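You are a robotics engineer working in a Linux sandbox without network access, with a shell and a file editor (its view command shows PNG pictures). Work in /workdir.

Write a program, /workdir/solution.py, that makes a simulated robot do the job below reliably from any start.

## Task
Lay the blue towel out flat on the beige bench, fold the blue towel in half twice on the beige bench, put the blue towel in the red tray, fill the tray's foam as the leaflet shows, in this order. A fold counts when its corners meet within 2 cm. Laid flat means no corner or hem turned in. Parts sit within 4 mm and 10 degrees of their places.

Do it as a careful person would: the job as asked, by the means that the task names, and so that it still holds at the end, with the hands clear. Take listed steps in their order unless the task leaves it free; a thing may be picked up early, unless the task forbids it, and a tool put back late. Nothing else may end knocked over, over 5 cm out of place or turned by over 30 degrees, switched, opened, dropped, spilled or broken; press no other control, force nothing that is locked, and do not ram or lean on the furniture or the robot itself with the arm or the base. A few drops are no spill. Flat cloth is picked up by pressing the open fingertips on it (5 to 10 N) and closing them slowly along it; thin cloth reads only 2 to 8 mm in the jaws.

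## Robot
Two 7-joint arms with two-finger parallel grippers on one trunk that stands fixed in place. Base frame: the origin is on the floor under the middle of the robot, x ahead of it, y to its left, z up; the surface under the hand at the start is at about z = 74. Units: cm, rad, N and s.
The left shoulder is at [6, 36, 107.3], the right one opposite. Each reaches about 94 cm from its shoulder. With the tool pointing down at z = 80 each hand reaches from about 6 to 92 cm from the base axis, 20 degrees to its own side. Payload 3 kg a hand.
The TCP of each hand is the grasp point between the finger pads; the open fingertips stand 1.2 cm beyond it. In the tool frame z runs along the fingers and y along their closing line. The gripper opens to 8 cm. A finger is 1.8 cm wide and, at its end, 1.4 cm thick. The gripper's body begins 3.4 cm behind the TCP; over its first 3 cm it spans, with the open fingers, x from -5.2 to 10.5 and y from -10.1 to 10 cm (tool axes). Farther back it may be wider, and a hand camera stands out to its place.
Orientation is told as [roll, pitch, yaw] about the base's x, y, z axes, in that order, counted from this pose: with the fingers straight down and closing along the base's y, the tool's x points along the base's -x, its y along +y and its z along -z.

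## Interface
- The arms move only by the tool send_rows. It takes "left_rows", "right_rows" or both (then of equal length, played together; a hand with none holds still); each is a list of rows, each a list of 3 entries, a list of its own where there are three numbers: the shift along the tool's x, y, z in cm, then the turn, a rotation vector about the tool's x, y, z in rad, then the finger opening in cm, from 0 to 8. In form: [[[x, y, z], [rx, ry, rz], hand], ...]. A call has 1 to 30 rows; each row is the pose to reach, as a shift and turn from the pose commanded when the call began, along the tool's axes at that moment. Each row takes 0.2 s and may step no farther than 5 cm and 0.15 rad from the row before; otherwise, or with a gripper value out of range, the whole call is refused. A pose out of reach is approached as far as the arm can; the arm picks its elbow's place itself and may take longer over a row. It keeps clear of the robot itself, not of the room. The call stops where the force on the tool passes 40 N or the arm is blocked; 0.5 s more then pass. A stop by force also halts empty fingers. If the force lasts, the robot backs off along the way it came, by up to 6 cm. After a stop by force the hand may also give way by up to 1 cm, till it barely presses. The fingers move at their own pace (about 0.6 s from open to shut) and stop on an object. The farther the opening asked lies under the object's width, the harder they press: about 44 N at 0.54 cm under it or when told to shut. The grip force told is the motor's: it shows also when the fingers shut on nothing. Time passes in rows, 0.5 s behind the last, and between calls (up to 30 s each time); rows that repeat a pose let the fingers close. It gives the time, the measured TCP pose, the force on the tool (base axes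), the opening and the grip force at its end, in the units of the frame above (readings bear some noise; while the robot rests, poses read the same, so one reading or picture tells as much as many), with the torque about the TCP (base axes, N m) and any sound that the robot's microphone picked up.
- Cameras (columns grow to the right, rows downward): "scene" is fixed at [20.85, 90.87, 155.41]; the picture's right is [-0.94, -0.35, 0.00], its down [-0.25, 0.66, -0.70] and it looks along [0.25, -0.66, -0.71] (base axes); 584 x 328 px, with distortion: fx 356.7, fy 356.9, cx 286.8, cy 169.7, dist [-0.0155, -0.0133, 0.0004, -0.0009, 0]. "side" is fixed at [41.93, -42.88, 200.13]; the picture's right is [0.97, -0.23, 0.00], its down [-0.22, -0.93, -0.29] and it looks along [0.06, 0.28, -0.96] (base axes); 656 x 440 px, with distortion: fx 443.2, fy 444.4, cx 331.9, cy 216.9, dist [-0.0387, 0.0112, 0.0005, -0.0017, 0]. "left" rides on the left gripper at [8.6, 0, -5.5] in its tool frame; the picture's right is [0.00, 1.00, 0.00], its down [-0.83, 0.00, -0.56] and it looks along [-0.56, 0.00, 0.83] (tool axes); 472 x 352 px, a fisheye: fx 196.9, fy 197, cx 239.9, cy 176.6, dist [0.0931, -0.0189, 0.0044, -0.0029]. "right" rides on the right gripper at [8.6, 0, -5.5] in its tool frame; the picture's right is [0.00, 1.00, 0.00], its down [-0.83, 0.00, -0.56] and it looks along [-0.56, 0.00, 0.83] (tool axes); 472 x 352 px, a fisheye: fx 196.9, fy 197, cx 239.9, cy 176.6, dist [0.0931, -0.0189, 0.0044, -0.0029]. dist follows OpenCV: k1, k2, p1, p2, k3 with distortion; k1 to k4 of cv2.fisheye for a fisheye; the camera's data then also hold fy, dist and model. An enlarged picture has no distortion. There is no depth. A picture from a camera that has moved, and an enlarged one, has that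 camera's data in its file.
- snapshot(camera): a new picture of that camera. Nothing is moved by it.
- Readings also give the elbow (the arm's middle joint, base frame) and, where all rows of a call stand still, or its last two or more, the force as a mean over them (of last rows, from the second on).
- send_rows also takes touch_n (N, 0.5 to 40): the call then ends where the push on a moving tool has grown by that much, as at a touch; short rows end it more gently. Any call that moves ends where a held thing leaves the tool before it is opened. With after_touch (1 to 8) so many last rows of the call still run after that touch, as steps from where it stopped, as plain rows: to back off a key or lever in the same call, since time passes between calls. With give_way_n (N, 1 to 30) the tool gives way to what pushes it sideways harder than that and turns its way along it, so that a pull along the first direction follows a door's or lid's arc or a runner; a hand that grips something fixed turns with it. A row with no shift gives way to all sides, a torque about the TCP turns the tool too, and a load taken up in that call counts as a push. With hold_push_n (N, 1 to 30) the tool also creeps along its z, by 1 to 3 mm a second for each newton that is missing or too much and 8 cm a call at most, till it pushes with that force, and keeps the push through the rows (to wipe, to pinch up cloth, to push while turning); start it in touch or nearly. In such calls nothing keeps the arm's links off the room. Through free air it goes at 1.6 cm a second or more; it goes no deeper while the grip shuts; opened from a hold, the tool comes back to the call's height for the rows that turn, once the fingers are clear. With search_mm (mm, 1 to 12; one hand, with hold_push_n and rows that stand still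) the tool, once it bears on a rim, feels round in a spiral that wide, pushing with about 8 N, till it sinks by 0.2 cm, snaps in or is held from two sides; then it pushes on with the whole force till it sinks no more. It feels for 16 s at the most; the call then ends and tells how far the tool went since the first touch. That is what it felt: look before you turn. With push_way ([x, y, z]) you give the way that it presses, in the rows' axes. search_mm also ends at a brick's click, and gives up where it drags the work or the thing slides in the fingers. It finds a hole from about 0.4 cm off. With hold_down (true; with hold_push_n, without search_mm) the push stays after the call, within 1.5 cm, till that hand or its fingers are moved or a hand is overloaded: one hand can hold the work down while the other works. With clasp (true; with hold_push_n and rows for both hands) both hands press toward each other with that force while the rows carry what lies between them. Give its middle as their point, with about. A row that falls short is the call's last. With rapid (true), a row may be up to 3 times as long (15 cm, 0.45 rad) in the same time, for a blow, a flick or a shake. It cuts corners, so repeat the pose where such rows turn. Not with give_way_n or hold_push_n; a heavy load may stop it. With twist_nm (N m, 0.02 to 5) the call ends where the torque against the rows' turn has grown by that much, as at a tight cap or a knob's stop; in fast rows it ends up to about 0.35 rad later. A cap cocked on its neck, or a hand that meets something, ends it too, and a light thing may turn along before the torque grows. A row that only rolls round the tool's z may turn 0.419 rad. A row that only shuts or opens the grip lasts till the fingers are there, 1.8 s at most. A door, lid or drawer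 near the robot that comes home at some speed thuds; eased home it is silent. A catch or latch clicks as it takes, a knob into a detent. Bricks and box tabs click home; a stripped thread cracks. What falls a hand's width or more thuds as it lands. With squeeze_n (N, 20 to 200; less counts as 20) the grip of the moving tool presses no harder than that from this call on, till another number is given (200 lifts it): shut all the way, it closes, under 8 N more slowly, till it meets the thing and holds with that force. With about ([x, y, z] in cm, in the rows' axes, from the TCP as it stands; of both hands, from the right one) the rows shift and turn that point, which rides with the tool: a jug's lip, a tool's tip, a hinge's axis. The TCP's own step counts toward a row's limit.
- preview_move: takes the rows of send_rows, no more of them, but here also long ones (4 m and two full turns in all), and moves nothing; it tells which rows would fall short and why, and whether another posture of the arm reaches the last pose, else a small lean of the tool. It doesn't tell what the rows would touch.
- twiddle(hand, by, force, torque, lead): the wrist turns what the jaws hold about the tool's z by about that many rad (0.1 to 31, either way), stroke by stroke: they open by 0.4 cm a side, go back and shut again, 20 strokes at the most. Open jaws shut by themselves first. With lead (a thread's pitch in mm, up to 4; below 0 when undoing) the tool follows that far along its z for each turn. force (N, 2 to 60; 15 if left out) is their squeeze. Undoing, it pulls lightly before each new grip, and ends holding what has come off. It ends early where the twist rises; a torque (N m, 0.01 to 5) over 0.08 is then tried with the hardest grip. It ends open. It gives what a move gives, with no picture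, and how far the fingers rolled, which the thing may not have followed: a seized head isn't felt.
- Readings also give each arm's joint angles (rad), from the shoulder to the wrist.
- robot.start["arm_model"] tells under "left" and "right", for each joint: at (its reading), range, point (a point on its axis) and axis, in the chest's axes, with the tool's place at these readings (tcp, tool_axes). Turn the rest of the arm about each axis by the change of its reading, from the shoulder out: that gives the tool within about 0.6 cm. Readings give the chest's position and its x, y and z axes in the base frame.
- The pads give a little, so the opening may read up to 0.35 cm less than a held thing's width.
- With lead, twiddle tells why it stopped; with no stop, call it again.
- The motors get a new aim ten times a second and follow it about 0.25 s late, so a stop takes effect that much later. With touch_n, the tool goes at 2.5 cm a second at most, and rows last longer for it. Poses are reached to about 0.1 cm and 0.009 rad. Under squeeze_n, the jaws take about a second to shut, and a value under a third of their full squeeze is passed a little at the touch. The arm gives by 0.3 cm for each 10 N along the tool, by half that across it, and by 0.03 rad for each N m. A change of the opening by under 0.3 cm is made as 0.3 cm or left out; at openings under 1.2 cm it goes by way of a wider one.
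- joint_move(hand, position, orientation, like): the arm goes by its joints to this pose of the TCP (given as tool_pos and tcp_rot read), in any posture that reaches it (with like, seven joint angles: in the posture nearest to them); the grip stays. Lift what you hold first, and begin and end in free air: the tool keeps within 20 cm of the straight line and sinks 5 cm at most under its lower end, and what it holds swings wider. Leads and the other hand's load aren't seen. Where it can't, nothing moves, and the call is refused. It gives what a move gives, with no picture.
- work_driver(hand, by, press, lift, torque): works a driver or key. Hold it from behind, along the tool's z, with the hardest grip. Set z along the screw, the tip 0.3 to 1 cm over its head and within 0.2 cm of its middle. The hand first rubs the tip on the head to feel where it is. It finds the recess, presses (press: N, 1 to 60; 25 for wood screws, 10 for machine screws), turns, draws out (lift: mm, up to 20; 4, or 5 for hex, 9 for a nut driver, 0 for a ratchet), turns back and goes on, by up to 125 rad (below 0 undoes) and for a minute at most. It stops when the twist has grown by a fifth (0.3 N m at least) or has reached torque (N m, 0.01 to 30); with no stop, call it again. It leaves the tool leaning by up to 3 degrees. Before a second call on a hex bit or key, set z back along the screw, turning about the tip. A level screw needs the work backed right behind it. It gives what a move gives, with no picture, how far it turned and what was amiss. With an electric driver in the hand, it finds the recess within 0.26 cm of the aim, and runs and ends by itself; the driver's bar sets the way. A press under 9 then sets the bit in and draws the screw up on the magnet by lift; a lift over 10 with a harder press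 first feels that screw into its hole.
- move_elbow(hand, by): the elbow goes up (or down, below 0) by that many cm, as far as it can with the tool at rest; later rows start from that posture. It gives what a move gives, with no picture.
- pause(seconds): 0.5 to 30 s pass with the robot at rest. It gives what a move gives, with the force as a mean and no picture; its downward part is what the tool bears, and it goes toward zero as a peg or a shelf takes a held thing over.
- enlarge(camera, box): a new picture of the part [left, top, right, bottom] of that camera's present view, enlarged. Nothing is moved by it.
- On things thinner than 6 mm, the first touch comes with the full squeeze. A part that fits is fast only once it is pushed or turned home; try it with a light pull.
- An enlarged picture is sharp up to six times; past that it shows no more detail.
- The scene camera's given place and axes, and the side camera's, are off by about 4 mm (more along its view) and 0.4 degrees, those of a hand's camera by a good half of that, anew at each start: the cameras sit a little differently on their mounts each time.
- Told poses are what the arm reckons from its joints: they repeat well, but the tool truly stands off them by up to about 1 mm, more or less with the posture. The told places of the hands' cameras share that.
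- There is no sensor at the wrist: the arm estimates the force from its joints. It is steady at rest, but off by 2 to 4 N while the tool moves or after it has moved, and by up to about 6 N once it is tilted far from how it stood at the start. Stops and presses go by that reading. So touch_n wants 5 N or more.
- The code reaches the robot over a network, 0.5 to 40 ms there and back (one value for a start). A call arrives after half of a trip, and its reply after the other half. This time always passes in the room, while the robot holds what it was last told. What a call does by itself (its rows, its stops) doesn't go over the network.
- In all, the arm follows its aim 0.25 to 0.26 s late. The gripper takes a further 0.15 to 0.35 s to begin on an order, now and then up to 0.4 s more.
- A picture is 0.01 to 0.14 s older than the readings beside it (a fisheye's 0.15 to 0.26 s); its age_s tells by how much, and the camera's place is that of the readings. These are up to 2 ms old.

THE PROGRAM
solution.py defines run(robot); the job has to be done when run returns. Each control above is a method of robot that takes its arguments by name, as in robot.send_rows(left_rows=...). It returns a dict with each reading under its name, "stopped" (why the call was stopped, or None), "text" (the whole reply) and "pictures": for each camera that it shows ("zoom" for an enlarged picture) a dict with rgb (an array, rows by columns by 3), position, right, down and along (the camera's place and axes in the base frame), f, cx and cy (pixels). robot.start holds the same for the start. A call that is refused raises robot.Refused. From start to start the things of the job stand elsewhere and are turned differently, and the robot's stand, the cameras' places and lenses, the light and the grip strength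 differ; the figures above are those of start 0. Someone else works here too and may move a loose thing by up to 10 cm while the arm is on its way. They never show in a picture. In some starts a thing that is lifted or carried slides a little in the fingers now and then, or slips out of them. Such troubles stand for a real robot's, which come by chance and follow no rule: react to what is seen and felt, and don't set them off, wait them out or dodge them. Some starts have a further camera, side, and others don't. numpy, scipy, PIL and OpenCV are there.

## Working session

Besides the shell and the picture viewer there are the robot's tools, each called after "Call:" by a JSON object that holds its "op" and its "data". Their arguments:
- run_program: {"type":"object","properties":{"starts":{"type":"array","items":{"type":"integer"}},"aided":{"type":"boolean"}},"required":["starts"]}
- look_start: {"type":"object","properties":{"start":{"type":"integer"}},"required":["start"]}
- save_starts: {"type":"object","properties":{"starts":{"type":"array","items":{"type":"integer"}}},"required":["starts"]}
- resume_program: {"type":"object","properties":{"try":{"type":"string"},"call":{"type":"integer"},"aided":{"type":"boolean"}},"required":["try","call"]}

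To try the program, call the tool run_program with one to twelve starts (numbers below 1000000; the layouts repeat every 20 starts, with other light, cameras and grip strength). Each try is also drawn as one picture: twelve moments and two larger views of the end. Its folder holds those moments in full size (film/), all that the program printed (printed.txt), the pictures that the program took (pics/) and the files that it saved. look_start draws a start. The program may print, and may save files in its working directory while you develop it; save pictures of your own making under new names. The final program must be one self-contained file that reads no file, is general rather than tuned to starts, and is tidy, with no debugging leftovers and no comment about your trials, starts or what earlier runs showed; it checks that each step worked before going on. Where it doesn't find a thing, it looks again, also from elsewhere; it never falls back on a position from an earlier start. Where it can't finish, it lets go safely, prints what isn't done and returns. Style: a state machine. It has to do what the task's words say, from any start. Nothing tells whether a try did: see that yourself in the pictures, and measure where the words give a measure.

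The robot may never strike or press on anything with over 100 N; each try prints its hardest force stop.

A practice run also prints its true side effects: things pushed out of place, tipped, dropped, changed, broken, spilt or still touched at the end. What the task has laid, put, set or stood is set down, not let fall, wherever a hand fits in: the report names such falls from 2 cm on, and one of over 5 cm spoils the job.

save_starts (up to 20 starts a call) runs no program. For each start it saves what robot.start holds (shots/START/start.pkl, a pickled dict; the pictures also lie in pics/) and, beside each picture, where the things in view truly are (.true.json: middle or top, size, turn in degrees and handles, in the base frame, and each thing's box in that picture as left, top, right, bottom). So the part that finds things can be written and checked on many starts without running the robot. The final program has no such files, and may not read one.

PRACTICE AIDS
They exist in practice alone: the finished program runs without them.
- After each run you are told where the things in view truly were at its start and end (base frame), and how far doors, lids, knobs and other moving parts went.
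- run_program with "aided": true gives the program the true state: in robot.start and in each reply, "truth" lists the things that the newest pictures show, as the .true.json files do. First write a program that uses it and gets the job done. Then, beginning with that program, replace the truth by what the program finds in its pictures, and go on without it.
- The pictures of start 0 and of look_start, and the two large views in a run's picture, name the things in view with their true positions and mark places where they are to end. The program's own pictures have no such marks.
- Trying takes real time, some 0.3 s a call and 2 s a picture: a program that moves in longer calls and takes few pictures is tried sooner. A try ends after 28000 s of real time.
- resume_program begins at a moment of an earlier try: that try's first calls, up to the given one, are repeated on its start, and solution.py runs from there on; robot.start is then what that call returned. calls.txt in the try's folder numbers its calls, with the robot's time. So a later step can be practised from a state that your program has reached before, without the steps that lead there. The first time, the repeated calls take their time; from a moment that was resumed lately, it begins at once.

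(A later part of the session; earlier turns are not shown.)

```bash
cd /workdir; cat src/3_parts.py
```

```text
# ---------------------------------------------------------------- the bench and its rigid things

CARRY = 0.6             # how far over the bench a part is carried
SLANTS = 0.8, -0.62     # how the hand leans before and after it turns a fallen part upright


class Bench:
    """What is known of the bench, and the handling of the tray and the parts on it."""

    def __init__(self, rig):
        self.rig = rig
        self.paper, self.parts, self.seated, self.fallen, self.lost = {}, {}, [], set(), set()
        self.tray = self.home = self.leaflet = self.edge = self.end = None
        self.heap, self.carried = np.zeros((0, 3)), None

    # ----- finding things

    def survey(self):
        rig = self.rig
        rig.move(**{h: way(z=112) for h in HANDS})
        rig.move(left=rig.overhead("left", (48, 42), 126))
        for station in ((48, -12), (50, -35), (58, 5)):
            rig.move(hold=1, right=rig.overhead("right", station, 126))
            view = TopView(rig.robot.snapshot(camera="right")["pictures"]["right"], (55, -10), (32, 50), 76, 0.2)
            self.paper["right"] = bench_colour(view)
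            reds = view.patches(is_tray(*view.tint(self.paper["right"])), 250, gap=1.0)
            if reds:
                break
        need(reds, "the tray is not in sight")
        self.tray = vec(*(reds[0].mean(0) - vec(4, 0)), BENCH_Z, 0)
        self.find_tray()
        self.home = self.tray.copy()
        rig.move(hold=1, left=rig.overhead("left", self.tray[:2] + vec(-6, 61), 120))
        view = rig.look("left", self.tray[:2] + vec(0, 65), (27, 34))
        self.paper["left"] = bench_colour(view)
        self.edge, self.end, self.leaflet = find_bench(view, self.paper["left"], self.tray)

    def find_tray(self):
        """Places the tray by its red rim, from above."""
        for offset in ((-5, 0), (-2, 8), (-2, -8)):
            self.rig.move(hold=1, right=[way(z=max(90, self.rig.pos["right"][2])),
                                         self.rig.overhead("right", self.tray[:2] + offset, 120)])
            view = self.rig.look("right", self.tray, (28, 24), 77)
            for rim in view.patches(is_tray(*view.tint(self.paper["right"])), 250, gap=1.5)[:1]:
                pose, misfit = view.match(rim, TRAY, BENCH_Z, np.arange(-0.6, 0.61, 0.1))
                self.tray = pose
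                if misfit < 0.5:
                    return
        raise Setback("the tray's rim is not in sight")

    def spot_parts(self, hand, view):
        """The loose parts on the bench in a view: their poses, and whether they have fallen over."""
        hidden = view.silhouette(posed(LEAFLET, self.leaflet), 0.3) | view.silhouette(posed(TRAY, self.tray), 0.3)
        wanted = [part for part in LEAFLET_ORDER if part not in self.seated]
        found = {part: (pose, False) for part, pose in find_parts(view, self.paper[hand], hidden, dict.fromkeys(wanted, BENCH_Z)).items()}
        for part in PAINT.keys() & wanted:
            pose, score = find_fallen(view, self.paper[hand], hidden, part)
            if score > ({OIL: 0.57, COUPLING: 0.8}.get(part, 0.62) if part in found else 0.57):
                found[part] = pose, True
            if score > 0.5: print('  fallen', part.name[:3], pose, '%.2f' % score, part in found and found[part][1]) #DEV
        return {part: spot for part, spot in found.items() if self.edge < spot[0][0] < self.edge + 50 and spot[0][1] < self.end}

    def note(self, part, pose, fallen=False):
        self.parts[part] = pose
        self.fallen = self.fallen | {part} if fallen else self.fallen - {part}
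        self.lost.discard(part)

    def find_loose(self):
        """Searches the bench from above for the parts that are not in the foam, and stands up those that have fallen."""
        self.lost = set(LEAFLET_ORDER) - set(self.seated)
        self.parts, self.fallen = {part: self.parts[part] for part in self.seated}, set()
        side = self.home[1] + 11.5
        for x, y in ((14, 50), (22, 20), (8, 64), (22, 40), (8, 30), (8, 5)):
            self.withdraw("right")
            self.rig.move(hold=1, left=[way(z=max(90, self.rig.pos["left"][2])),
                                        self.rig.overhead("left", (self.edge + x, side + y), 116)])
            for centre in grid(self.edge + max(x - 7, 11) + vec(0, 19), side + y + vec(-12, 12)).reshape(-1, 2):
                view = self.rig.look("left", centre, (12, 15), 77, 0.07)
                for part, (pose, fallen) in self.spot_parts("left", view).items():
                    if (np.abs(view.cast(posed(self.shape(part, fallen), pose).mean(0)) - centre) < vec(11.5, 14.5)).all():
                        self.note(part, pose, fallen)
            if not self.lost:
                break
        for part in list(self.fallen):
            self.stand_up("left", part)

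    def note_heap(self, hand, view):
        rims = view.patches(is_towel(*view.tint(self.paper[hand])), 15)
        self.heap = np.vstack([self.heap[:0], *(np.c_[rim, np.full(len(rim), z)][::8] for rim in rims for z in (76.5, 78.5))])

    def loose(self):
        return [part for part in LEAFLET_ORDER if part not in self.seated and part not in self.lost]

    def shape(self, part, fallen=None):
        return part.fallen if (part in self.fallen if fallen is None else fallen) else part.body

    # ----- planning

    def obstacles(self, but=None):
        others = [posed(self.shape(part), pose) for part, pose in self.parts.items() if part is not but]
        wall = grid([self.edge + 47.5], self.home[1] + np.arange(-10, 52, 2), BENCH_Z + np.arange(4, 25, 4)).reshape(-1, 3)
        return np.vstack([posed(LEAFLET, self.leaflet), wall, posed(TRAY, self.tray), self.heap, *others])

    def stance(self, hand, part, pose, hold, play, skews=(0,), across=None):
        """The best waypoint to have a part at a pose between the fingers, if may be across a yaw: (merit, room, waypoint)."""
        twist, tip, level = hold
        obstacles, period = self.obstacles(part), part.period or np.pi / 12
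        obstacles = obstacles[norm(obstacles[:, :2] - pose[:2]) < 22]
        options = []
        for turns, skew in product(range(-int(5 / period), int(5 / period) + 1), skews):
            yaw = wrap(pose[3] + twist, period) + period * turns + skew
            grasp = way(pose, pose[2] + level, yaw, leaning(towards(yaw), tip), min(part.width(twist + skew) + 2 * play, 8))
            cost = strain(hand, grasp) + (0 if across is None else 1.5 * np.cos(yaw - across) ** 2)
            if cost < 8:
                clear = room(grasp, obstacles)
                options.append((min(clear, 1.5, 4 * clear - 1.5) - cost - 5 * abs(skew), clear, grasp))
        return max(options, key=lambda option: option[0], default=(-np.inf, -np.inf, None))

    def plan(self, hand, part, goal, shallow=False):
        """Waypoints to take a part and to set it down at a goal, and the least room at either."""
        plans, highest = [], part.waist + 0.35
        skews = (0, -0.4, 0.4) if part.period and goal[2] == BENCH_Z else (0,)
        for twist, tip in product((0, np.pi / 2) if part is BITS else (0,), (0, 0.35, 0.7) if part is OIL else (0, 0.3, -0.3)):
            lowest = max(2.4 if goal[2] == BENCH_Z else 3.35 + 0.6 * abs(tip), part.waist - 0.9, part.height - 3.3 / np.cos(tip))
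            for level in [highest] if shallow else np.linspace(lowest, highest, 1 + int((highest - lowest) / 0.3 + 0.5)):
                take = self.stance(hand, part, self.parts[part], (twist, tip, level), 0.5 if shallow else 0.8, skews)
                put = self.stance(hand, part, goal, (twist, tip, level), 0.45)
                merit = take[0] + put[0] - 0.3 * twist - 2 * abs(tip) - (4 if part is OIL else 1.5) * level
                plans.append((merit, take[2], put[2], min(take[1], put[1])))
        _, grasp, put, clear = max(plans, key=lambda plan: plan[0])
        need(grasp is not None and put is not None, f"the {part.name} is out of reach")
        return grasp, put, clear

    def free_spot(self, hand, part, xs, ys):
        """A handy place in a region that keeps a part away from the others."""
        spots = grid(np.arange(*xs), np.arange(*ys)).reshape(-1, 2)
        gaps = [norm(spots - pose[:2]) - 3 * (OIL in (part, other)) for other, pose in self.parts.items() if other is not part]
        gaps.append(2 * (spots - self.leaflet[:2]) @ -towards(self.leaflet[3]) - 8)
        merit = np.minimum(np.min(gaps, 0), 10) - 0.03 * norm(spots - self.parts[part][:2])
        merit -= 0.5 * np.maximum(37 - norm(spots - SHOULDER[hand][:2]), 0)
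        return vec(*spots[merit.argmax()], BENCH_Z, 0)

    def track(self, hand, goal, obstacles, radius):
        """Level points to a goal, over the bench and, where that is cheap, round what stands on it."""
        start = self.rig.aim[hand][:2]
        vias = grid(self.edge + np.arange(4, 28, 3), np.linspace(start[1], goal[1], 7)).reshape(-1, 2)
        sheet, best = posed(LEAFLET[:22], self.leaflet)[:, :2], (np.inf, None)
        for via in ((start + goal[:2]) / 2, *vias):
            line = np.vstack([np.linspace(a, b, 2 + int(norm(b - a) / 2.5))[1:] for a, b in ((start, via), (via, goal[:2]))])
            tops = ((norm(line[:, None] - obstacles[:, :2]) < radius) * (obstacles[:, 2] - BENCH_Z)).max(1)
            span = norm(line - SHOULDER[hand][:2])
            toll = 1 + 0.6 * tops + np.maximum(35 - span, 0) + 3 * np.maximum(span - max(span[0], span[-1], 66), 0)
            toll += np.maximum(10 - norm(line[:, None] - sheet).min(1), 0)
            cost = toll @ norm(np.diff(line, axis=0, prepend=[start]))
            best = min(best, (cost, np.vstack([start, line])), key=lambda option: option[0])
        return best[1]

    def travel(self, hand, goal, lowest, part=None):
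        """Takes a hand, and the part in it, over a waypoint: at the lowest height, or as much higher as is needed."""
        start, obstacles = self.rig.aim[hand], self.obstacles(part)
        below, radius = (self.carried[2][2] - BENCH_Z, part.body[:, 0].max() + 3) if part else (0, 0)
        line = self.track(hand, goal, obstacles[len(LEAFLET)::3], radius)
        run = np.r_[0, np.cumsum(norm(np.diff(line, axis=0)) + 1e-3)]
        floor = np.array([max(lowest, obstacles[norm(obstacles[:, :2] - xy) < radius, 2].max(initial=0) + below + 1.4) for xy in line])
        if part:
            floor = np.maximum(floor, (box_distance(line - self.tray[:2], (20, 14)) < 0) * (BENCH_Z + below + 4.4))

        def route(late):
            poses = start + np.outer(np.clip((run / run[-1] - max(late, 0)) / (1 - abs(late)), 0, 1), goal - start)
            poses[:, :2], poses[:, 2], poses[:, 6] = line, floor, self.rig.width[hand]
            if part:
                poses[:, 4:6] = [posed([*start[4:6], 0], vec(0, 0, 0, yaw - start[3]))[:2] for yaw in poses[:, 3]]
            for pose in poses:
                while room(pose, obstacles) < 1.0 and pose[2] < lowest + 14:
                    pose[2] += 1
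            return poses

        poses = min(map(route, (0, 0.35, -0.35)), key=lambda option: option[:, 2].sum())
        poses[:, 2] = (poses[:, 2] - 0.8 * np.abs(run[:, None] - run)).max(1)
        poses[:, 2], poses[:, 6] = np.maximum(poses[:, 2], start[2] - 0.8 * run), start[6]
        if not part:
            poses = [poses[0], *(in_reach(hand, pose) for pose in poses[:0:-2][::-1]), way(z=lowest)]
        self.rig.move(step=4.9, hold=1, **{hand: poses})

    def withdraw(self, hand):
        """Takes an empty hand up and out to its own side."""
        y = self.home[1] + 66 if hand == "left" else min(self.home[1] - 8, -42)
        rest = way((max(self.edge + 12, 42), y), 104, 0, (0, 0), 8)
        if norm(self.rig.aim[hand][:3] - rest[:3]) > 1:
            self.rig.move(**{hand: [way(z=max(90, self.rig.aim[hand][2])), way(z=max(96, self.rig.aim[hand][2])), rest]})

    # ----- handling parts

    def hover(self, part, grasp, height):
        """The upright waypoint from which to look at a part: over it, or nearer to the robot if something is in the way."""
        obstacles = self.obstacles(part)
        poses = [way(grasp[:2] - AHEAD * back, height, grasp[3], (0, 0), 8) for back in range(7)]
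        return max(poses, key=lambda pose: min(room(pose, obstacles), 1.1))

    def inspect(self, hand, part, goal):
        """Looks at a part and what is round it, with the hand turned to take it: from close above, and failing that from higher up."""
        rig, height, half = self.rig, 87, 8
        grasp = self.plan(hand, part, goal)[0]
        for _ in range(5):
            if rig.aim[hand][6] < 8:
                rig.fingers(**{hand: 8})
            self.travel(hand, self.hover(part, grasp, height), height)
            view = rig.look(hand, grasp, half, 77, half / 160)
            found = {p: pose for p, (pose, fallen) in self.spot_parts(hand, view).items() if not fallen}
            if part not in found:
                need(height == 87, f"the {part.name} does not stand where it did")
                height, half = 96, 12
                continue
            self.parts.update({p: pose for p, pose in found.items() if p is part or norm(pose[:2] - grasp[:2]) < 7})
            self.note_heap(hand, view)
            before, grasp = grasp, self.plan(hand, part, goal)[0]
            if norm(grasp[:2] - before[:2]) < 1.5 and abs(grasp[3] - before[3]) < 0.6:
                return
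            height, half = 87, 8
        raise Setback(f"the {part.name} cannot be placed")

    def grip(self, hand, part, grasp, put):
        """Comes down round a part at one waypoint and closes on it, to take it to another."""
        rig = self.rig
        rig.move(**{hand: [way(grasp, 87, grasp[3], grasp[4:6], 8), way(z=BENCH_Z + self.shape(part)[:, 2].max() + 2.5, grip=grasp[6])]})
        need(rig.attempt(step=1.5, options={"touch_n": 8}, **{hand: grasp}) or rig.pos[hand][2] < grasp[2] + 0.25,
             f"a finger met something by the {part.name}")
        rig.fingers({"squeeze_n": 40}, **{hand: [0, 0]})
        self.check_held(hand, part, put)
        self.carried = hand, part, filled(way(grip=put[6]), grasp)

    def take(self, hand, part, goal, shallow=False):
        """Grips a standing part; gives the waypoint at which to set it down."""
        grasp, put, clear = self.plan(hand, part, goal, shallow)
        print('take', hand[0], part.name[:3], '%.1f' % clear, np.round(grasp[:6], 1), np.round(put[3], 1), end=' ') #DEV
        need(clear > -0.5 or shallow, f"no room to take the {part.name}")
        self.grip(hand, part, grasp, put)
        return put

    def check_held(self, hand, part, put):
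        need(abs(self.rig.width[hand] - put[6] + 1) < 0.5, f"the {part.name} is not in the fingers")

    def let_go(self, hand, opening):
        self.carried = None
        self.rig.fingers(**{hand: [opening] * 3})
        self.rig.move(hold=1, **{hand: in_reach(hand, filled(way(z=87), self.rig.aim[hand]))})

    def land(self, hand, put):
        """Lowers the held part till it touches, and leaves it there."""
        self.rig.attempt(step=0.4, options={"touch_n": 6}, **{hand: way(z=put[2] - 1.0)})
        print('set %.2f' % (self.rig.pos[hand][2] - put[2]), self.rig.width[hand]) #DEV
        self.let_go(hand, put[6])

    def set_down(self, hand, part, put):
        """Carries a part to a waypoint on the bench and leaves it there."""
        self.travel(hand, put, put[2] + CARRY, part)
        self.check_held(hand, part, put)
        self.land(hand, put)

    def shift(self, hand, part, goal):
        """Stands a part elsewhere on the bench; one that is close to the towel is taken by its very top and eased away first."""
        self.inspect(hand, part, goal)
        pose = self.parts[part]
        close = norm(self.heap[:, :2] - pose[:2]).min(initial=np.inf) < part.width() / 2 + 1
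        put = self.take(hand, part, goal, shallow=close)
        if close:
            obstacles = self.obstacles(part)[:, :2]
            aside = max(pose[:2] + 5 * COMPASS.T, key=lambda xy: norm(obstacles - xy).min())
            self.rig.move(step=1.0, **{hand: [way(z=put[2] + 0.3), way(aside)]})
        self.set_down(hand, part, put)
        self.parts[part] = goal

    def examine(self, hand, part):
        """Looks at a part that seems to have fallen from straight above; tells whether it has."""
        middle = posed(self.shape(part), self.parts[part]).mean(0)
        pose = self.rig.overhead(hand, middle, 99)
        pose[2] = max(pose[2], 103 if room(pose, self.obstacles()) < 1 else 0)
        self.rig.fingers(**{hand: 8})
        self.travel(hand, pose, pose[2])
        view = self.rig.look(hand, middle, 9, 77, 0.05)
        found = self.spot_parts(hand, view)
        self.note_heap(hand, view)
        if part in found:
            self.note(part, *found[part])
        else:
            self.fallen.discard(part)
        return part in self.fallen

    def side_grip(self, hand, part, xy, yaw, tips):
        """The merit of having a fallen part between the fingers with each of some leans, and the waypoint for the first."""
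        obstacles, across = self.obstacles(part), part.width(np.pi / 2)
        obstacles, options = obstacles[norm(obstacles[:, :2] - xy) < 24], []
        for turn in wrap(yaw) + 2 * np.pi * vec(-1, 0, 1):
            poses = [way(xy, BENCH_Z + (3.6 if tip < 0 else 1.45 + 0.3 * tip), turn, leaning(towards(turn), tip), across + 1.8) for tip in tips]
            if strain(hand, poses[0]) < 8:
                clear = min(room(pose, obstacles) for pose in poses)
                options.append((min(2 * clear - 1, 10 * clear - 4, 3) - 0.5 * max(strain(hand, pose) for pose in poses), poses[0]))
        return max(options, key=lambda option: option[0], default=(-np.inf, None))

    def stand_up(self, hand, part):
        """Grips a fallen part aslant and turns it onto its foot; where that cannot be done, it is first laid in a better place."""
        rig, level = self.rig, max(3.5, part.height - 4)
        for _ in range(3):
            if not self.examine(hand, part):
                return
            pose = self.parts[part]
            xy = pose[:2] + towards(pose[3]) * level
            merit, grasp = self.side_grip(hand, part, xy, pose[3], SLANTS[:1])
            aslant, flip = merit > -1.5, 0
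            if not aslant:
                merit, grasp, flip = max(((*self.side_grip(hand, part, xy, pose[3] + f, [0]), f) for f in (0, np.pi)), key=lambda o: o[0])
            need(merit > -8, f"no room to take the fallen {part.name}")
            options, others = [], np.reshape([place[:2] for other, place in self.parts.items() if other is not part], (-1, 2))
            for spot in grid(np.arange(self.edge + 7, self.leaflet[0] - 9, 4), np.arange(self.home[1] + 48, self.end - 6, 4)).reshape(-1, 2):
                for yaw in np.arange(8) * np.pi / 4:
                    worth, put = self.side_grip(hand, part, spot, yaw, SLANTS)
                    cost, lay = (0, put) if aslant or put is None else self.side_grip(hand, part, spot, yaw + flip, [0])
                    crowding = max(0, 7 - norm(others - spot).min(initial=7))
                    options.append((min(worth, 1.5) + min(cost, 0) - crowding - 0.02 * norm(spot - xy), lay, yaw))
            _, put, yaw = max(options, key=lambda option: option[0])
            print('  side', part.name[:3], aslant, '%.1f %.1f' % (merit, _), grasp, put, end=' ') #DEV
            put[6] -= 0.9
            self.grip(hand, part, grasp, put)
            self.travel(hand, put, put[2] + CARRY, part)
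            if aslant:
                rig.move(turn=0.1, **{hand: [way(z=put[2] + CARRY + (level - 1) * np.sin(SLANTS[0] - tip), lean=leaning(towards(yaw), tip))
                                             for tip in np.linspace(*SLANTS, 6)[1:]]})
                put[2] = BENCH_Z + level + 0.2
            self.check_held(hand, part, put)
            self.land(hand, put)
            self.note(part, vec(*(put[:2] - towards(yaw) * level * (not aslant)), BENCH_Z, yaw + np.pi / 2 * aslant), not aslant)
        need(not self.examine(hand, part), f"the {part.name} does not stay standing")

    # ----- the tray and its foam

    def berth(self):
        """The place at which the tray leaves room for the work on the towel."""
        return self.home - vec(0, 7, 0, 0)

    def dock(self):
        """The place at which the left hand, upright, reaches all of the foam."""
        pose = self.home.copy()
        while pose[1] < self.leaflet[1] - 15 and (pose[1] < -10 or norm(pocket_of(COUPLING, pose)[:2] - SHOULDER["left"][:2]) > 69):
            pose[1] += 0.5
        return pose

    def slide_tray(self, goal):
        """Draws the tray to a place, unless it is there, by the middle of its right wall."""
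        rig = self.rig
        self.find_tray()
        if norm(self.tray[:2] - goal[:2]) < 1.5:
            return
        start, end = (posed([1.0, -11.2, 2.3], pose) for pose in (self.tray, goal))
        self.travel("right", way(start, 88, self.tray[3], (0, 0), 8), 88)
        rig.move(right=way(z=79.5, grip=3.4))
        need(rig.attempt(step=1.0, options={"touch_n": 8}, right=way(z=start[2])), "a finger met the tray's rim")
        rig.fingers({"squeeze_n": 40}, right=[0, 0])
        need(0.1 < rig.width["right"] < 1.5, "the tray's wall is not in the fingers")
        try:
            rig.move(step=1.0, turn=0.04, hold=1, right=way(end, yaw=goal[3]))
        finally:
            self.let_go("right", 3.0)
        self.tray = goal.copy()
        self.find_tray()
        self.parts.update({part: pocket_of(part, self.tray) for part in self.seated})
        need(norm(self.tray[:2] - goal[:2]) < 1.5, "the tray did not follow")

    def gauge_foam(self, hand):
        """Fits the foam's pose and the seat of a hand's camera to views of the empty pockets from several sides."""
        rig, views = self.rig, []
        middle = posed([-11, 0, 0], self.tray)[:2]
        self.travel(hand, way(middle, 92, 0, (0, 0), 8), 92)
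        for turn, offset, z in ((0, 4, 92), (0, 0, 83), (1.5, 4, 90), (2.9, 3, 87)):
            yaw = -SIGN[hand] * turn
            rig.move(hold=2, **{hand: way(middle + towards(yaw) * offset, max(z, 87 if self.seated else 0), yaw, (0, 0), 8)})
            view = rig.look(hand, middle, (6.5, 11), FOAM_Z, 0.04)
            rays = pocket_rays(view, self.tray, self.loose())
            if rays:
                views.append((view.eye, rays, rig.axes[hand]))
        need(len(views) > 2, "the foam's pockets are not in sight")

        def misfit(p):
            tray, errors = vec(p[0], p[1], BENCH_Z, p[2]), [(p[3:] + rig.trim[hand]) * np.repeat([0.7, 30], 3)]
            for eye, rays, axes in views:
                turn = Rotation.from_rotvec(axes @ p[6:]).as_matrix()
                errors.append(pocket_misfit(eye + axes @ p[3:6], {k: r @ turn.T for k, r in rays.items()}, tray))
            return np.concatenate(errors)

        fit = least_squares(misfit, np.r_[self.tray[[0, 1, 3]], np.zeros(6)], loss="soft_l1", f_scale=0.03, x_scale="jac", max_nfev=30)
        print('gauge', fit.x, '%.3f' % np.median(np.abs(fit.fun))) #DEV
        need(np.median(np.abs(fit.fun)) < 0.07, "the foam's pockets do not match")
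        self.tray[[0, 1, 3]] = fit.x[:3]
        rig.trim[hand] = rig.trim[hand] + fit.x[3:]

    def insert(self, hand, part):
        """Takes a part from the bench and sinks it into its pocket."""
        rig, pocket = self.rig, pocket_of(part, self.tray)
        self.inspect(hand, part, pocket)
        put = self.take(hand, part, pocket)
        rim = put[2] + FOAM_Z - POCKET_Z
        self.travel(hand, put, self.carried[2][2] + CARRY, part)
        self.check_held(hand, part, put)
        rig.move(hold=1, **{hand: way(z=rim + 1.8)})
        rig.attempt(step=0.3, options={"touch_n": 8}, **{hand: way(z=put[2] - 0.4)})
        touched = rig.pos[hand][2]
        print('in', rig.pos[hand] - put[:3], rig.width[hand], end=' ') #DEV
        if touched > put[2] + 0.8:
            rig.attempt(hold=9, options={"hold_push_n": 10, "search_mm": 5, "push_way": (-rig.axes[hand][2]).tolist()}, **{hand: way()})
            print('  search', rig.pos[hand] - put[:3], rig.force[hand], rig.width[hand], end=' ') #DEV
        self.carried[2][2] += max(0, touched - rim)
        need(rig.pos[hand][2] < max(rim - 0.7, touched - 1.3), f"the {part.name} does not go into its pocket")
        self.parts[part] = pocket
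        self.seated.append(part)
        self.let_go(hand, put[6])

    def sits(self, hand, part):
        """Whether a part shows where it would if it sat on the floor of its pocket."""
        pocket = pocket_of(part, self.tray)
        view = self.rig.look(hand, pocket, 7, POCKET_Z + part.marker[:, 2].mean(), 0.05)
        found = find_parts(view, self.paper[hand], ~view.silhouette(posed(part.marker, pocket), 1.2), {part: POCKET_Z})
        print('seat', found[part][:2] - pocket[:2] if found else None) #DEV
        return part in found and norm(found[part][:2] - pocket[:2]) < 0.28

    def reseat(self, hand, part):
        """Straightens a part that sits askew in its pocket between the jaws, from another side than before, and presses it down."""
        rig, pocket = self.rig, pocket_of(part, self.tray)
        holds = [(twist, 0, part.waist + 0.35) for twist in ((0, np.pi / 2) if part is BITS else (0,))]
        _, clear, grasp = max((self.stance(hand, part, pocket, hold, 1.1, across=rig.aim[hand][3]) for hold in holds), key=lambda s: s[0])
        need(clear > -0.3, f"no room to get at the {part.name}")
        print('  reseat', '%.1f' % clear, grasp, end=' ') #DEV
        rig.move(**{hand: [way(grasp, 87, grasp[3], (0, 0), 8), way(z=POCKET_Z + part.height + 3.5, grip=grasp[6])]})
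        rig.attempt(step=1.0, options={"touch_n": 8}, **{hand: grasp})
        rig.fingers({"squeeze_n": 25}, **{hand: [0, 0]})
        if rig.width[hand] > 1:
            rig.attempt(step=0.3, options={"touch_n": 8}, **{hand: way(z=grasp[2] - 0.9)})
        print(rig.pos[hand][2] - grasp[2], rig.width[hand], end=' ') #DEV
        self.let_go(hand, max(rig.width[hand] + 0.9, grasp[6] - 1.3))
```

```bash
cd /workdir; sed -n 288,352p src/4_towel.py; cat dev.py | head -120; cat lg.sh st.sh
```

```text
            pulls.append((rig.force["right"] - rig.force["left"]) @ unit(rig.pos["left"] - rig.pos["right"]))
            if pulls[-1] - pulls[0] > 5:
                break
        print('  span %.1f' % span, np.round(pulls).astype(int)) #DEV
        return spans[len(pulls) - 2]

    # ----- laying it flat

    def hem_grasps(self, rim, candidates):
        """Grasps at the ends of the first hem that both hands can get at, and the turns that bring it across; or None."""
        for _, *ends in candidates:
            options, turns = [], {}
            for hand, (k, sense) in zip(HANDS, sorted(zip(ends, (1, -1)), key=lambda end: -rim[end[0], 1])):
                along = unit(rim[(k + sense * 22) % len(rim)] - rim[(k + sense * 3) % len(rim)])
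                turns[hand] = wrap(heading(along) - ABREAST[hand])
                options.append(self.stances(hand, rim[k] + 1.8 * along + 1.5 * sense * perp(along), ABREAST[hand] + turns[hand], 4.0))
            for left, right in sorted(product(*options), key=lambda both: both[0][0] + both[1][0])[:12]:
                grasps = {"left": left[1], "right": right[1]}
                apart = min(room(left[1], shell(right[1])), room(right[1], shell(left[1])))
                if apart > 1.5 and self.rig.feasible(**self.approach(grasps)):
                    print('  hem %.1f' % _, [np.round(g[:6] - [self.bench.edge, self.lane, 74, 0, 0, 0], 1) for g in grasps.values()]) #DEV
                    return grasps, turns

    def spread(self, grasps, turns):
        """Lifts the towel by the ends of a hem and lays it toward the robot, till that hem hangs over the bench's edge."""
        self.rig.move(**self.approach(grasps))
        self.pinch(grasps)
        yaws = {h: np.clip(g[3] - turns[h], *sorted((0, ABREAST[h]))) for h, g in grasps.items()}

        def held(x, z, span, back=0.0):
            return {h: filled(way(yaw=yaws[h]), p) for h, p in pair(vec(self.bench.edge + x, self.lane), z, span, back=back).items()}

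        middle = np.mean([g[:2] for g in grasps.values()], 0)
        self.sweep({h: way(g[:2] + unit(middle - g[:2]) * 1.5 * (norm(middle - g[:2]) > 12), 86) for h, g in grasps.items()}, held(22, 109, 19))
        span = self.tauten(lambda s: held(22, 109, s), (20, 22.5, 24.5, 26, 27, 28, 29, 30))
        self.sweep(held(36, 107, span, 0.45), hold=3)
        self.sweep(held(35, 103, span, 0.45), held(28, 99, span, 0.2), held(8, 81, span), step=2.5)
        self.sweep(held(OVER, 78.5, span) if span > 21 and self.trails_far() else held(6, 78, span), step=2.5, hold=1)
        self.rig.fingers(left=[2, 4, 5, 5], right=[2, 4, 5, 5])
        self.centre = vec(self.bench.edge + 14, self.lane)

    def trails_far(self):
        """Whether enough of the held towel lies on the bench to keep it there when its hem hangs over the edge."""
        blue = False
        for hand in HANDS:
            view = TopView(self.rig.robot.snapshot(camera=hand)["pictures"][hand], (self.bench.edge + 31, self.lane), (9, 20), res=0.4)
            blue = blue | is_towel(*view.tint(self.bench.paper[hand])) & view.seen
            print('  far', hand, int((is_towel(*view.tint(self.bench.paper[hand])) & view.seen).sum() * 0.16), end='') #DEV
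        print() #DEV
        return blue.sum() * view.res ** 2 > 120

    def draw_out(self, rim):
        """Draws the towel away from the robot under two fingertips on its far hem, which pulls it straight."""
        box, obstacles, grasps, goals = Rectangle(rim), self.bench.obstacles(), {}, {}
        for hand in HANDS:
            for aside in SIGN[hand] * np.arange(min(box.size[1] / 2 - 2, 14.5), 3, -1):
                goal = in_reach(hand, way((self.bench.edge + TOWEL_SIDE + 1.2, self.lane + aside), PRESS_Z, 0, (0, 0), 0.5))
                goal[2] += 0.1 + 0.7 * norm(goal[4:6])
                point = box.centre + box.v * aside
                grasps[hand], goals[hand] = filled(way(point + box.u * (chord(rim, point, box.u)[1] - 1.6)), goal), goal
                if min(room(goal, obstacles), room(grasps[hand], obstacles)) > 1:
                    break
        self.rig.move(**self.approach(grasps))
        self.press(grasps)
        self.rig.rub(step=0.8, hold=1, **goals)
import re,sys,os,time,pickle
import numpy as np
np.set_printoptions(precision=2,suppress=True,legacy='1.25',linewidth=200)
class Spy:
    """logs every call"""
    def __init__(s,robot):
        s._r=robot; s.start=robot.start; s.Refused=robot.Refused; s.truth={}; s.n=0; s.t0=time.time(); s.t=0
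        s.f=open('calls.log','w',buffering=1); s._see(robot.start)
        s.no=int(re.findall(r'start(\d+)',os.getcwd())[-1])
        s.T=pickle.load(open('/workdir/data/truth.pkl','rb'))[s.no%20]
        s.edge=s.T['beige bench_top']['top'][0]-23.75; s.ty=s.T['red tray']['centre'][1]+11.5; s.o=np.array([s.edge,s.ty,74])
        if 'left' not in s.start.get('pictures',{}) or 'right' not in s.start['pictures']:
            s.start=dict(s.start); s.start['pictures']={}
            for c in('left','right'): q=robot.snapshot(camera=c); s._see(q); s.start['pictures'].update(q['pictures'])
            s.start.setdefault('arm_model',pickle.load(open('/workdir/shots/0/start.pkl','rb'))['arm_model'])
        sys.stdout=open('log.txt','w',buffering=1)
    def _see(s,r):
        for t in r.get('truth',[]): s.truth[t['name']+('_top' if 'top' in t else '')]=t
    def __getattr__(s,name):
        fn=getattr(s._r,name)
        def call(**kw):
            r=fn(**kw); s._see(r); s.n+=1
            o=' '.join(f'{k}={v}' for k,v in kw.items() if not k.endswith('rows'))
            hs=[h for h in('left','right') if h+'_rows' in kw or kw.get('hand')==h]
            l=f"{s.n} {name} {o}"
            if 'left_tool_pos' in r:
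                s.t=r['time']; l+=f" t{r['time']}"
                for h in hs: l+=f" |{h[0]}{len(kw.get(h+'_rows',[]))} {r[h+'_tool_pos']} {np.round(r[h+'_tcp_rot'],2).tolist()} w{r[h+'_gripper_width']} g{r[h+'_grip_force']} F{r[h+'_ft_force']} q{np.round(r[h+'_joint angles'],1).tolist()}"
            known=('tool_pos','tcp_rot','ft_force','torque:','gripper_width','grip_force','joint angles','elbow:','joints allow','chest ','time:','mean force','stops so far','stops so')
            ex=[x for x in r['text'].split('\n') if x.strip() and not any(k in x for k in known)] if name not in('snapshot','enlarge') else []
            if ex:
                l+=' !! '+' / '.join(ex)
                if name!='preview_move' and 'changed by as much' not in ex[0] and 'since the first touch' not in ex[0]: print(f'  !!{s.n}',re.sub(r' out of reach, approached as far as the arm can| \(the readings are from after the stop\)|; the commanded pose is now the measured one|the force on the tool passed its| \(1 is at the shoulder\)','',' / '.join(ex))[:150])
            s.f.write(l.replace(', ',',')+'\n')
            return r
        return call
    def tw(s,tag):
        t=s.truth.get('blue towel')
        if t: print(f"[{tag}] #{s.n} t{s.t:.0f}/{time.time()-s.t0:.0f}",' '.join('(%.1f %.1f %.1f)'%tuple(np.array(c)-s.o) for c in t.get('own_corners')),t.get('lies_open'),'top %.1f'%(t.get('top_z')-74),s.meet())
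        else: print(f"[{tag}] #{s.n} t{s.t:.0f}/{time.time()-s.t0:.0f}")
    def meet(s):
        o=s.own(); d=sorted(np.linalg.norm(o[i]-o[k]) for i in range(4) for k in range(i))
        return 'MEET %.1f'%d[-1] if d[-1]<8 else 'meet %.1f'%d[1] if d[1]<8 else ''
    def report(s):
        T=s.truth
        if 'red tray' not in T: return
        from main import LEAFLET_ORDER,pocket_of,vec,wrap
        t=T['red tray']; tray=vec(*t['centre'][:2],74,np.radians(t['yaw']+90)); s.tw('end')
        from main import posed
        print('   in tray',posed(np.array(T['blue towel']['own_corners'])-tray[:3],vec(0,0,0,-tray[3])).round(1).tolist())
        print('END tray',tray[:2]-s.T['red tray']['centre'][:2],'%.1f'%np.degrees(tray[3]),' '.join('%s %.2f/%.2f/%.0f'%(p.name[:3],np.linalg.norm(T[p.name]['centre'][:2]-pocket_of(p,tray)[:2]),T[p.name]['centre'][2]-s.T[p.name]['centre'][2]-.5,np.degrees(wrap(np.radians(T[p.name]['yaw'])-pocket_of(p,tray)[3],p.period)) if p.period else 0) for p in LEAFLET_ORDER if p.name in T))
    def own(s): return np.array(s.truth['blue towel']['own_corners'])[:,:2]
    def keep(s,name,obj): pickle.dump((obj,s.truth),open(name+'.pkl','wb'))

def load(f):
    import json,cv2
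    c=json.load(open(f[:-3]+'json')); c={k:(np.array(v) if isinstance(v,list) else v) for k,v in c.items()}; c['rgb']=cv2.imread(f)[...,::-1].copy(); return c
#!/bin/bash
for d in $(ls -d runs/$1* | sort -t t -k3 -n); do echo == ${d#runs/}; grep -v '^ *!![0-9]* stops so far[^/]*$' $d/log.txt | sed 's/ *!![0-9]* stops so far[^/]*$//; s/stops so far[^/]*\///' | grep -E "${2:-.}" | cut -c1-${3:-200}; done
#!/bin/bash
# condensed state trace
for d in $(ls -d runs/$1* | sort -t t -k3 -n); do echo "== ${d#runs/}"; grep -E '>>|Setback|Giving|Not done|job is|^\[look[12]|Trace|Error|^END' $d/log.txt | sed -E 's/^>> ([a-z_]*) @([0-9]*) t[0-9]*/\1/; s/^\[look([12])\].*(meet|MEET) ([0-9.]*)/<\3>/; s/^\[look[12]\].*/<->/; s/Setback in .[a-z_]*.:(.*)/{\1}/; s/make_room/mr/; s/^assess$//; s/^END.*//' | uniq | tr '\n' ' ' | tr -s ' ' | cut -c1-${2:-700}; echo; done
```

```bash
cd /workdir; grep -h -o '!! .*its limit.*' runs/096*/calls.log | cut -c1-330 | sort | uniq -c | sort -rn | head -8; grep -h -o '!! .*\(hand on\|leant\).*' runs/09*/calls.log | cut -c1-420 | head -4; ls runs | tail -3; head -c 600 runs/096*start324*/calls.txt
```

```text
     14 !! stopped in row 1 (right hand): the force on the tool passed its limit at 40 N (the readings are from after the stop); the commanded pose is now the measured one
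      5 !! stopped in row 2 (right hand): the force on the tool passed its limit at 40 N (the readings are from after the stop); the commanded pose is now the measured one
      2 !! stopped in row 7 (right hand): the force on the tool passed its limit at 40 N (the readings are from after the stop); the commanded pose is now the measured one
      2 !! stopped in row 5 (right hand): the force on the tool passed its limit at 40 N (the readings are from after the stop); the commanded pose is now the measured one
      1 !! stopped in row 8 (right hand): the force on the tool passed its limit at 40 N (the readings are from after the stop); the commanded pose is now the measured one
      1 !! stopped in row 8 (left hand): the force on the tool passed its limit at 50 N (the readings are from after the stop) (hand on the other arm); the commanded pose is now the measured one
      1 !! stopped in row 4 (right hand): the force on the tool passed its limit at 40 N (the readings are from after the stop); the commanded pose is now the measured one
      1 !! stopped in row 4 (left hand): the force on the tool passed its limit at 50 N (the readings are from after the stop) (hand on the other arm); the commanded pose is now the measured one
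!! the right wrist leant on something,up to 25 N / stopped (right hand): the arm was blocked; the commanded pose is now the measured one
!! stopped in row 8 (left hand): the force on the tool passed its limit at 50 N (the readings are from after the stop) (hand on the other arm); the commanded pose is now the measured one
!! stopped in row 4 (left hand): the force on the tool passed its limit at 50 N (the readings are from after the stop) (hand on the other arm); the commanded pose is now the measured one
096_start333
096_start335
096_start338
1 1.2 s send_rows
2 2.8 s send_rows
3 4.2 s send_rows
4 4.2 s snapshot
5 6.3 s send_rows
6 6.3 s enlarge
7 8.0 s send_rows
8 8.0 s enlarge
9 11.1 s send_rows
10 12.2 s send_rows
11 12.2 s enlarge
12 13.2 s enlarge
13 14.1 s enlarge
14 15.1 s enlarge
15 20.2 s send_rows
16 20.2 s enlarge
17 22.5 s send_rows
18 24.4 s send_rows
19 26.2 s send_rows
20 27.7 s send_rows
21 29.4 s send_rows
22 30.5 s send_rows
23 32.4 s send_rows
24 33.1 s send_rows
25 34.4 s send_rows
26 37.2 s joint_move
27 38.0 s send_rows
28 39.2 s joint_move
29 41.1 s send_rows
30 42.8 s send_rows
31 42.8 s enlarge
32 43.9 s en
```

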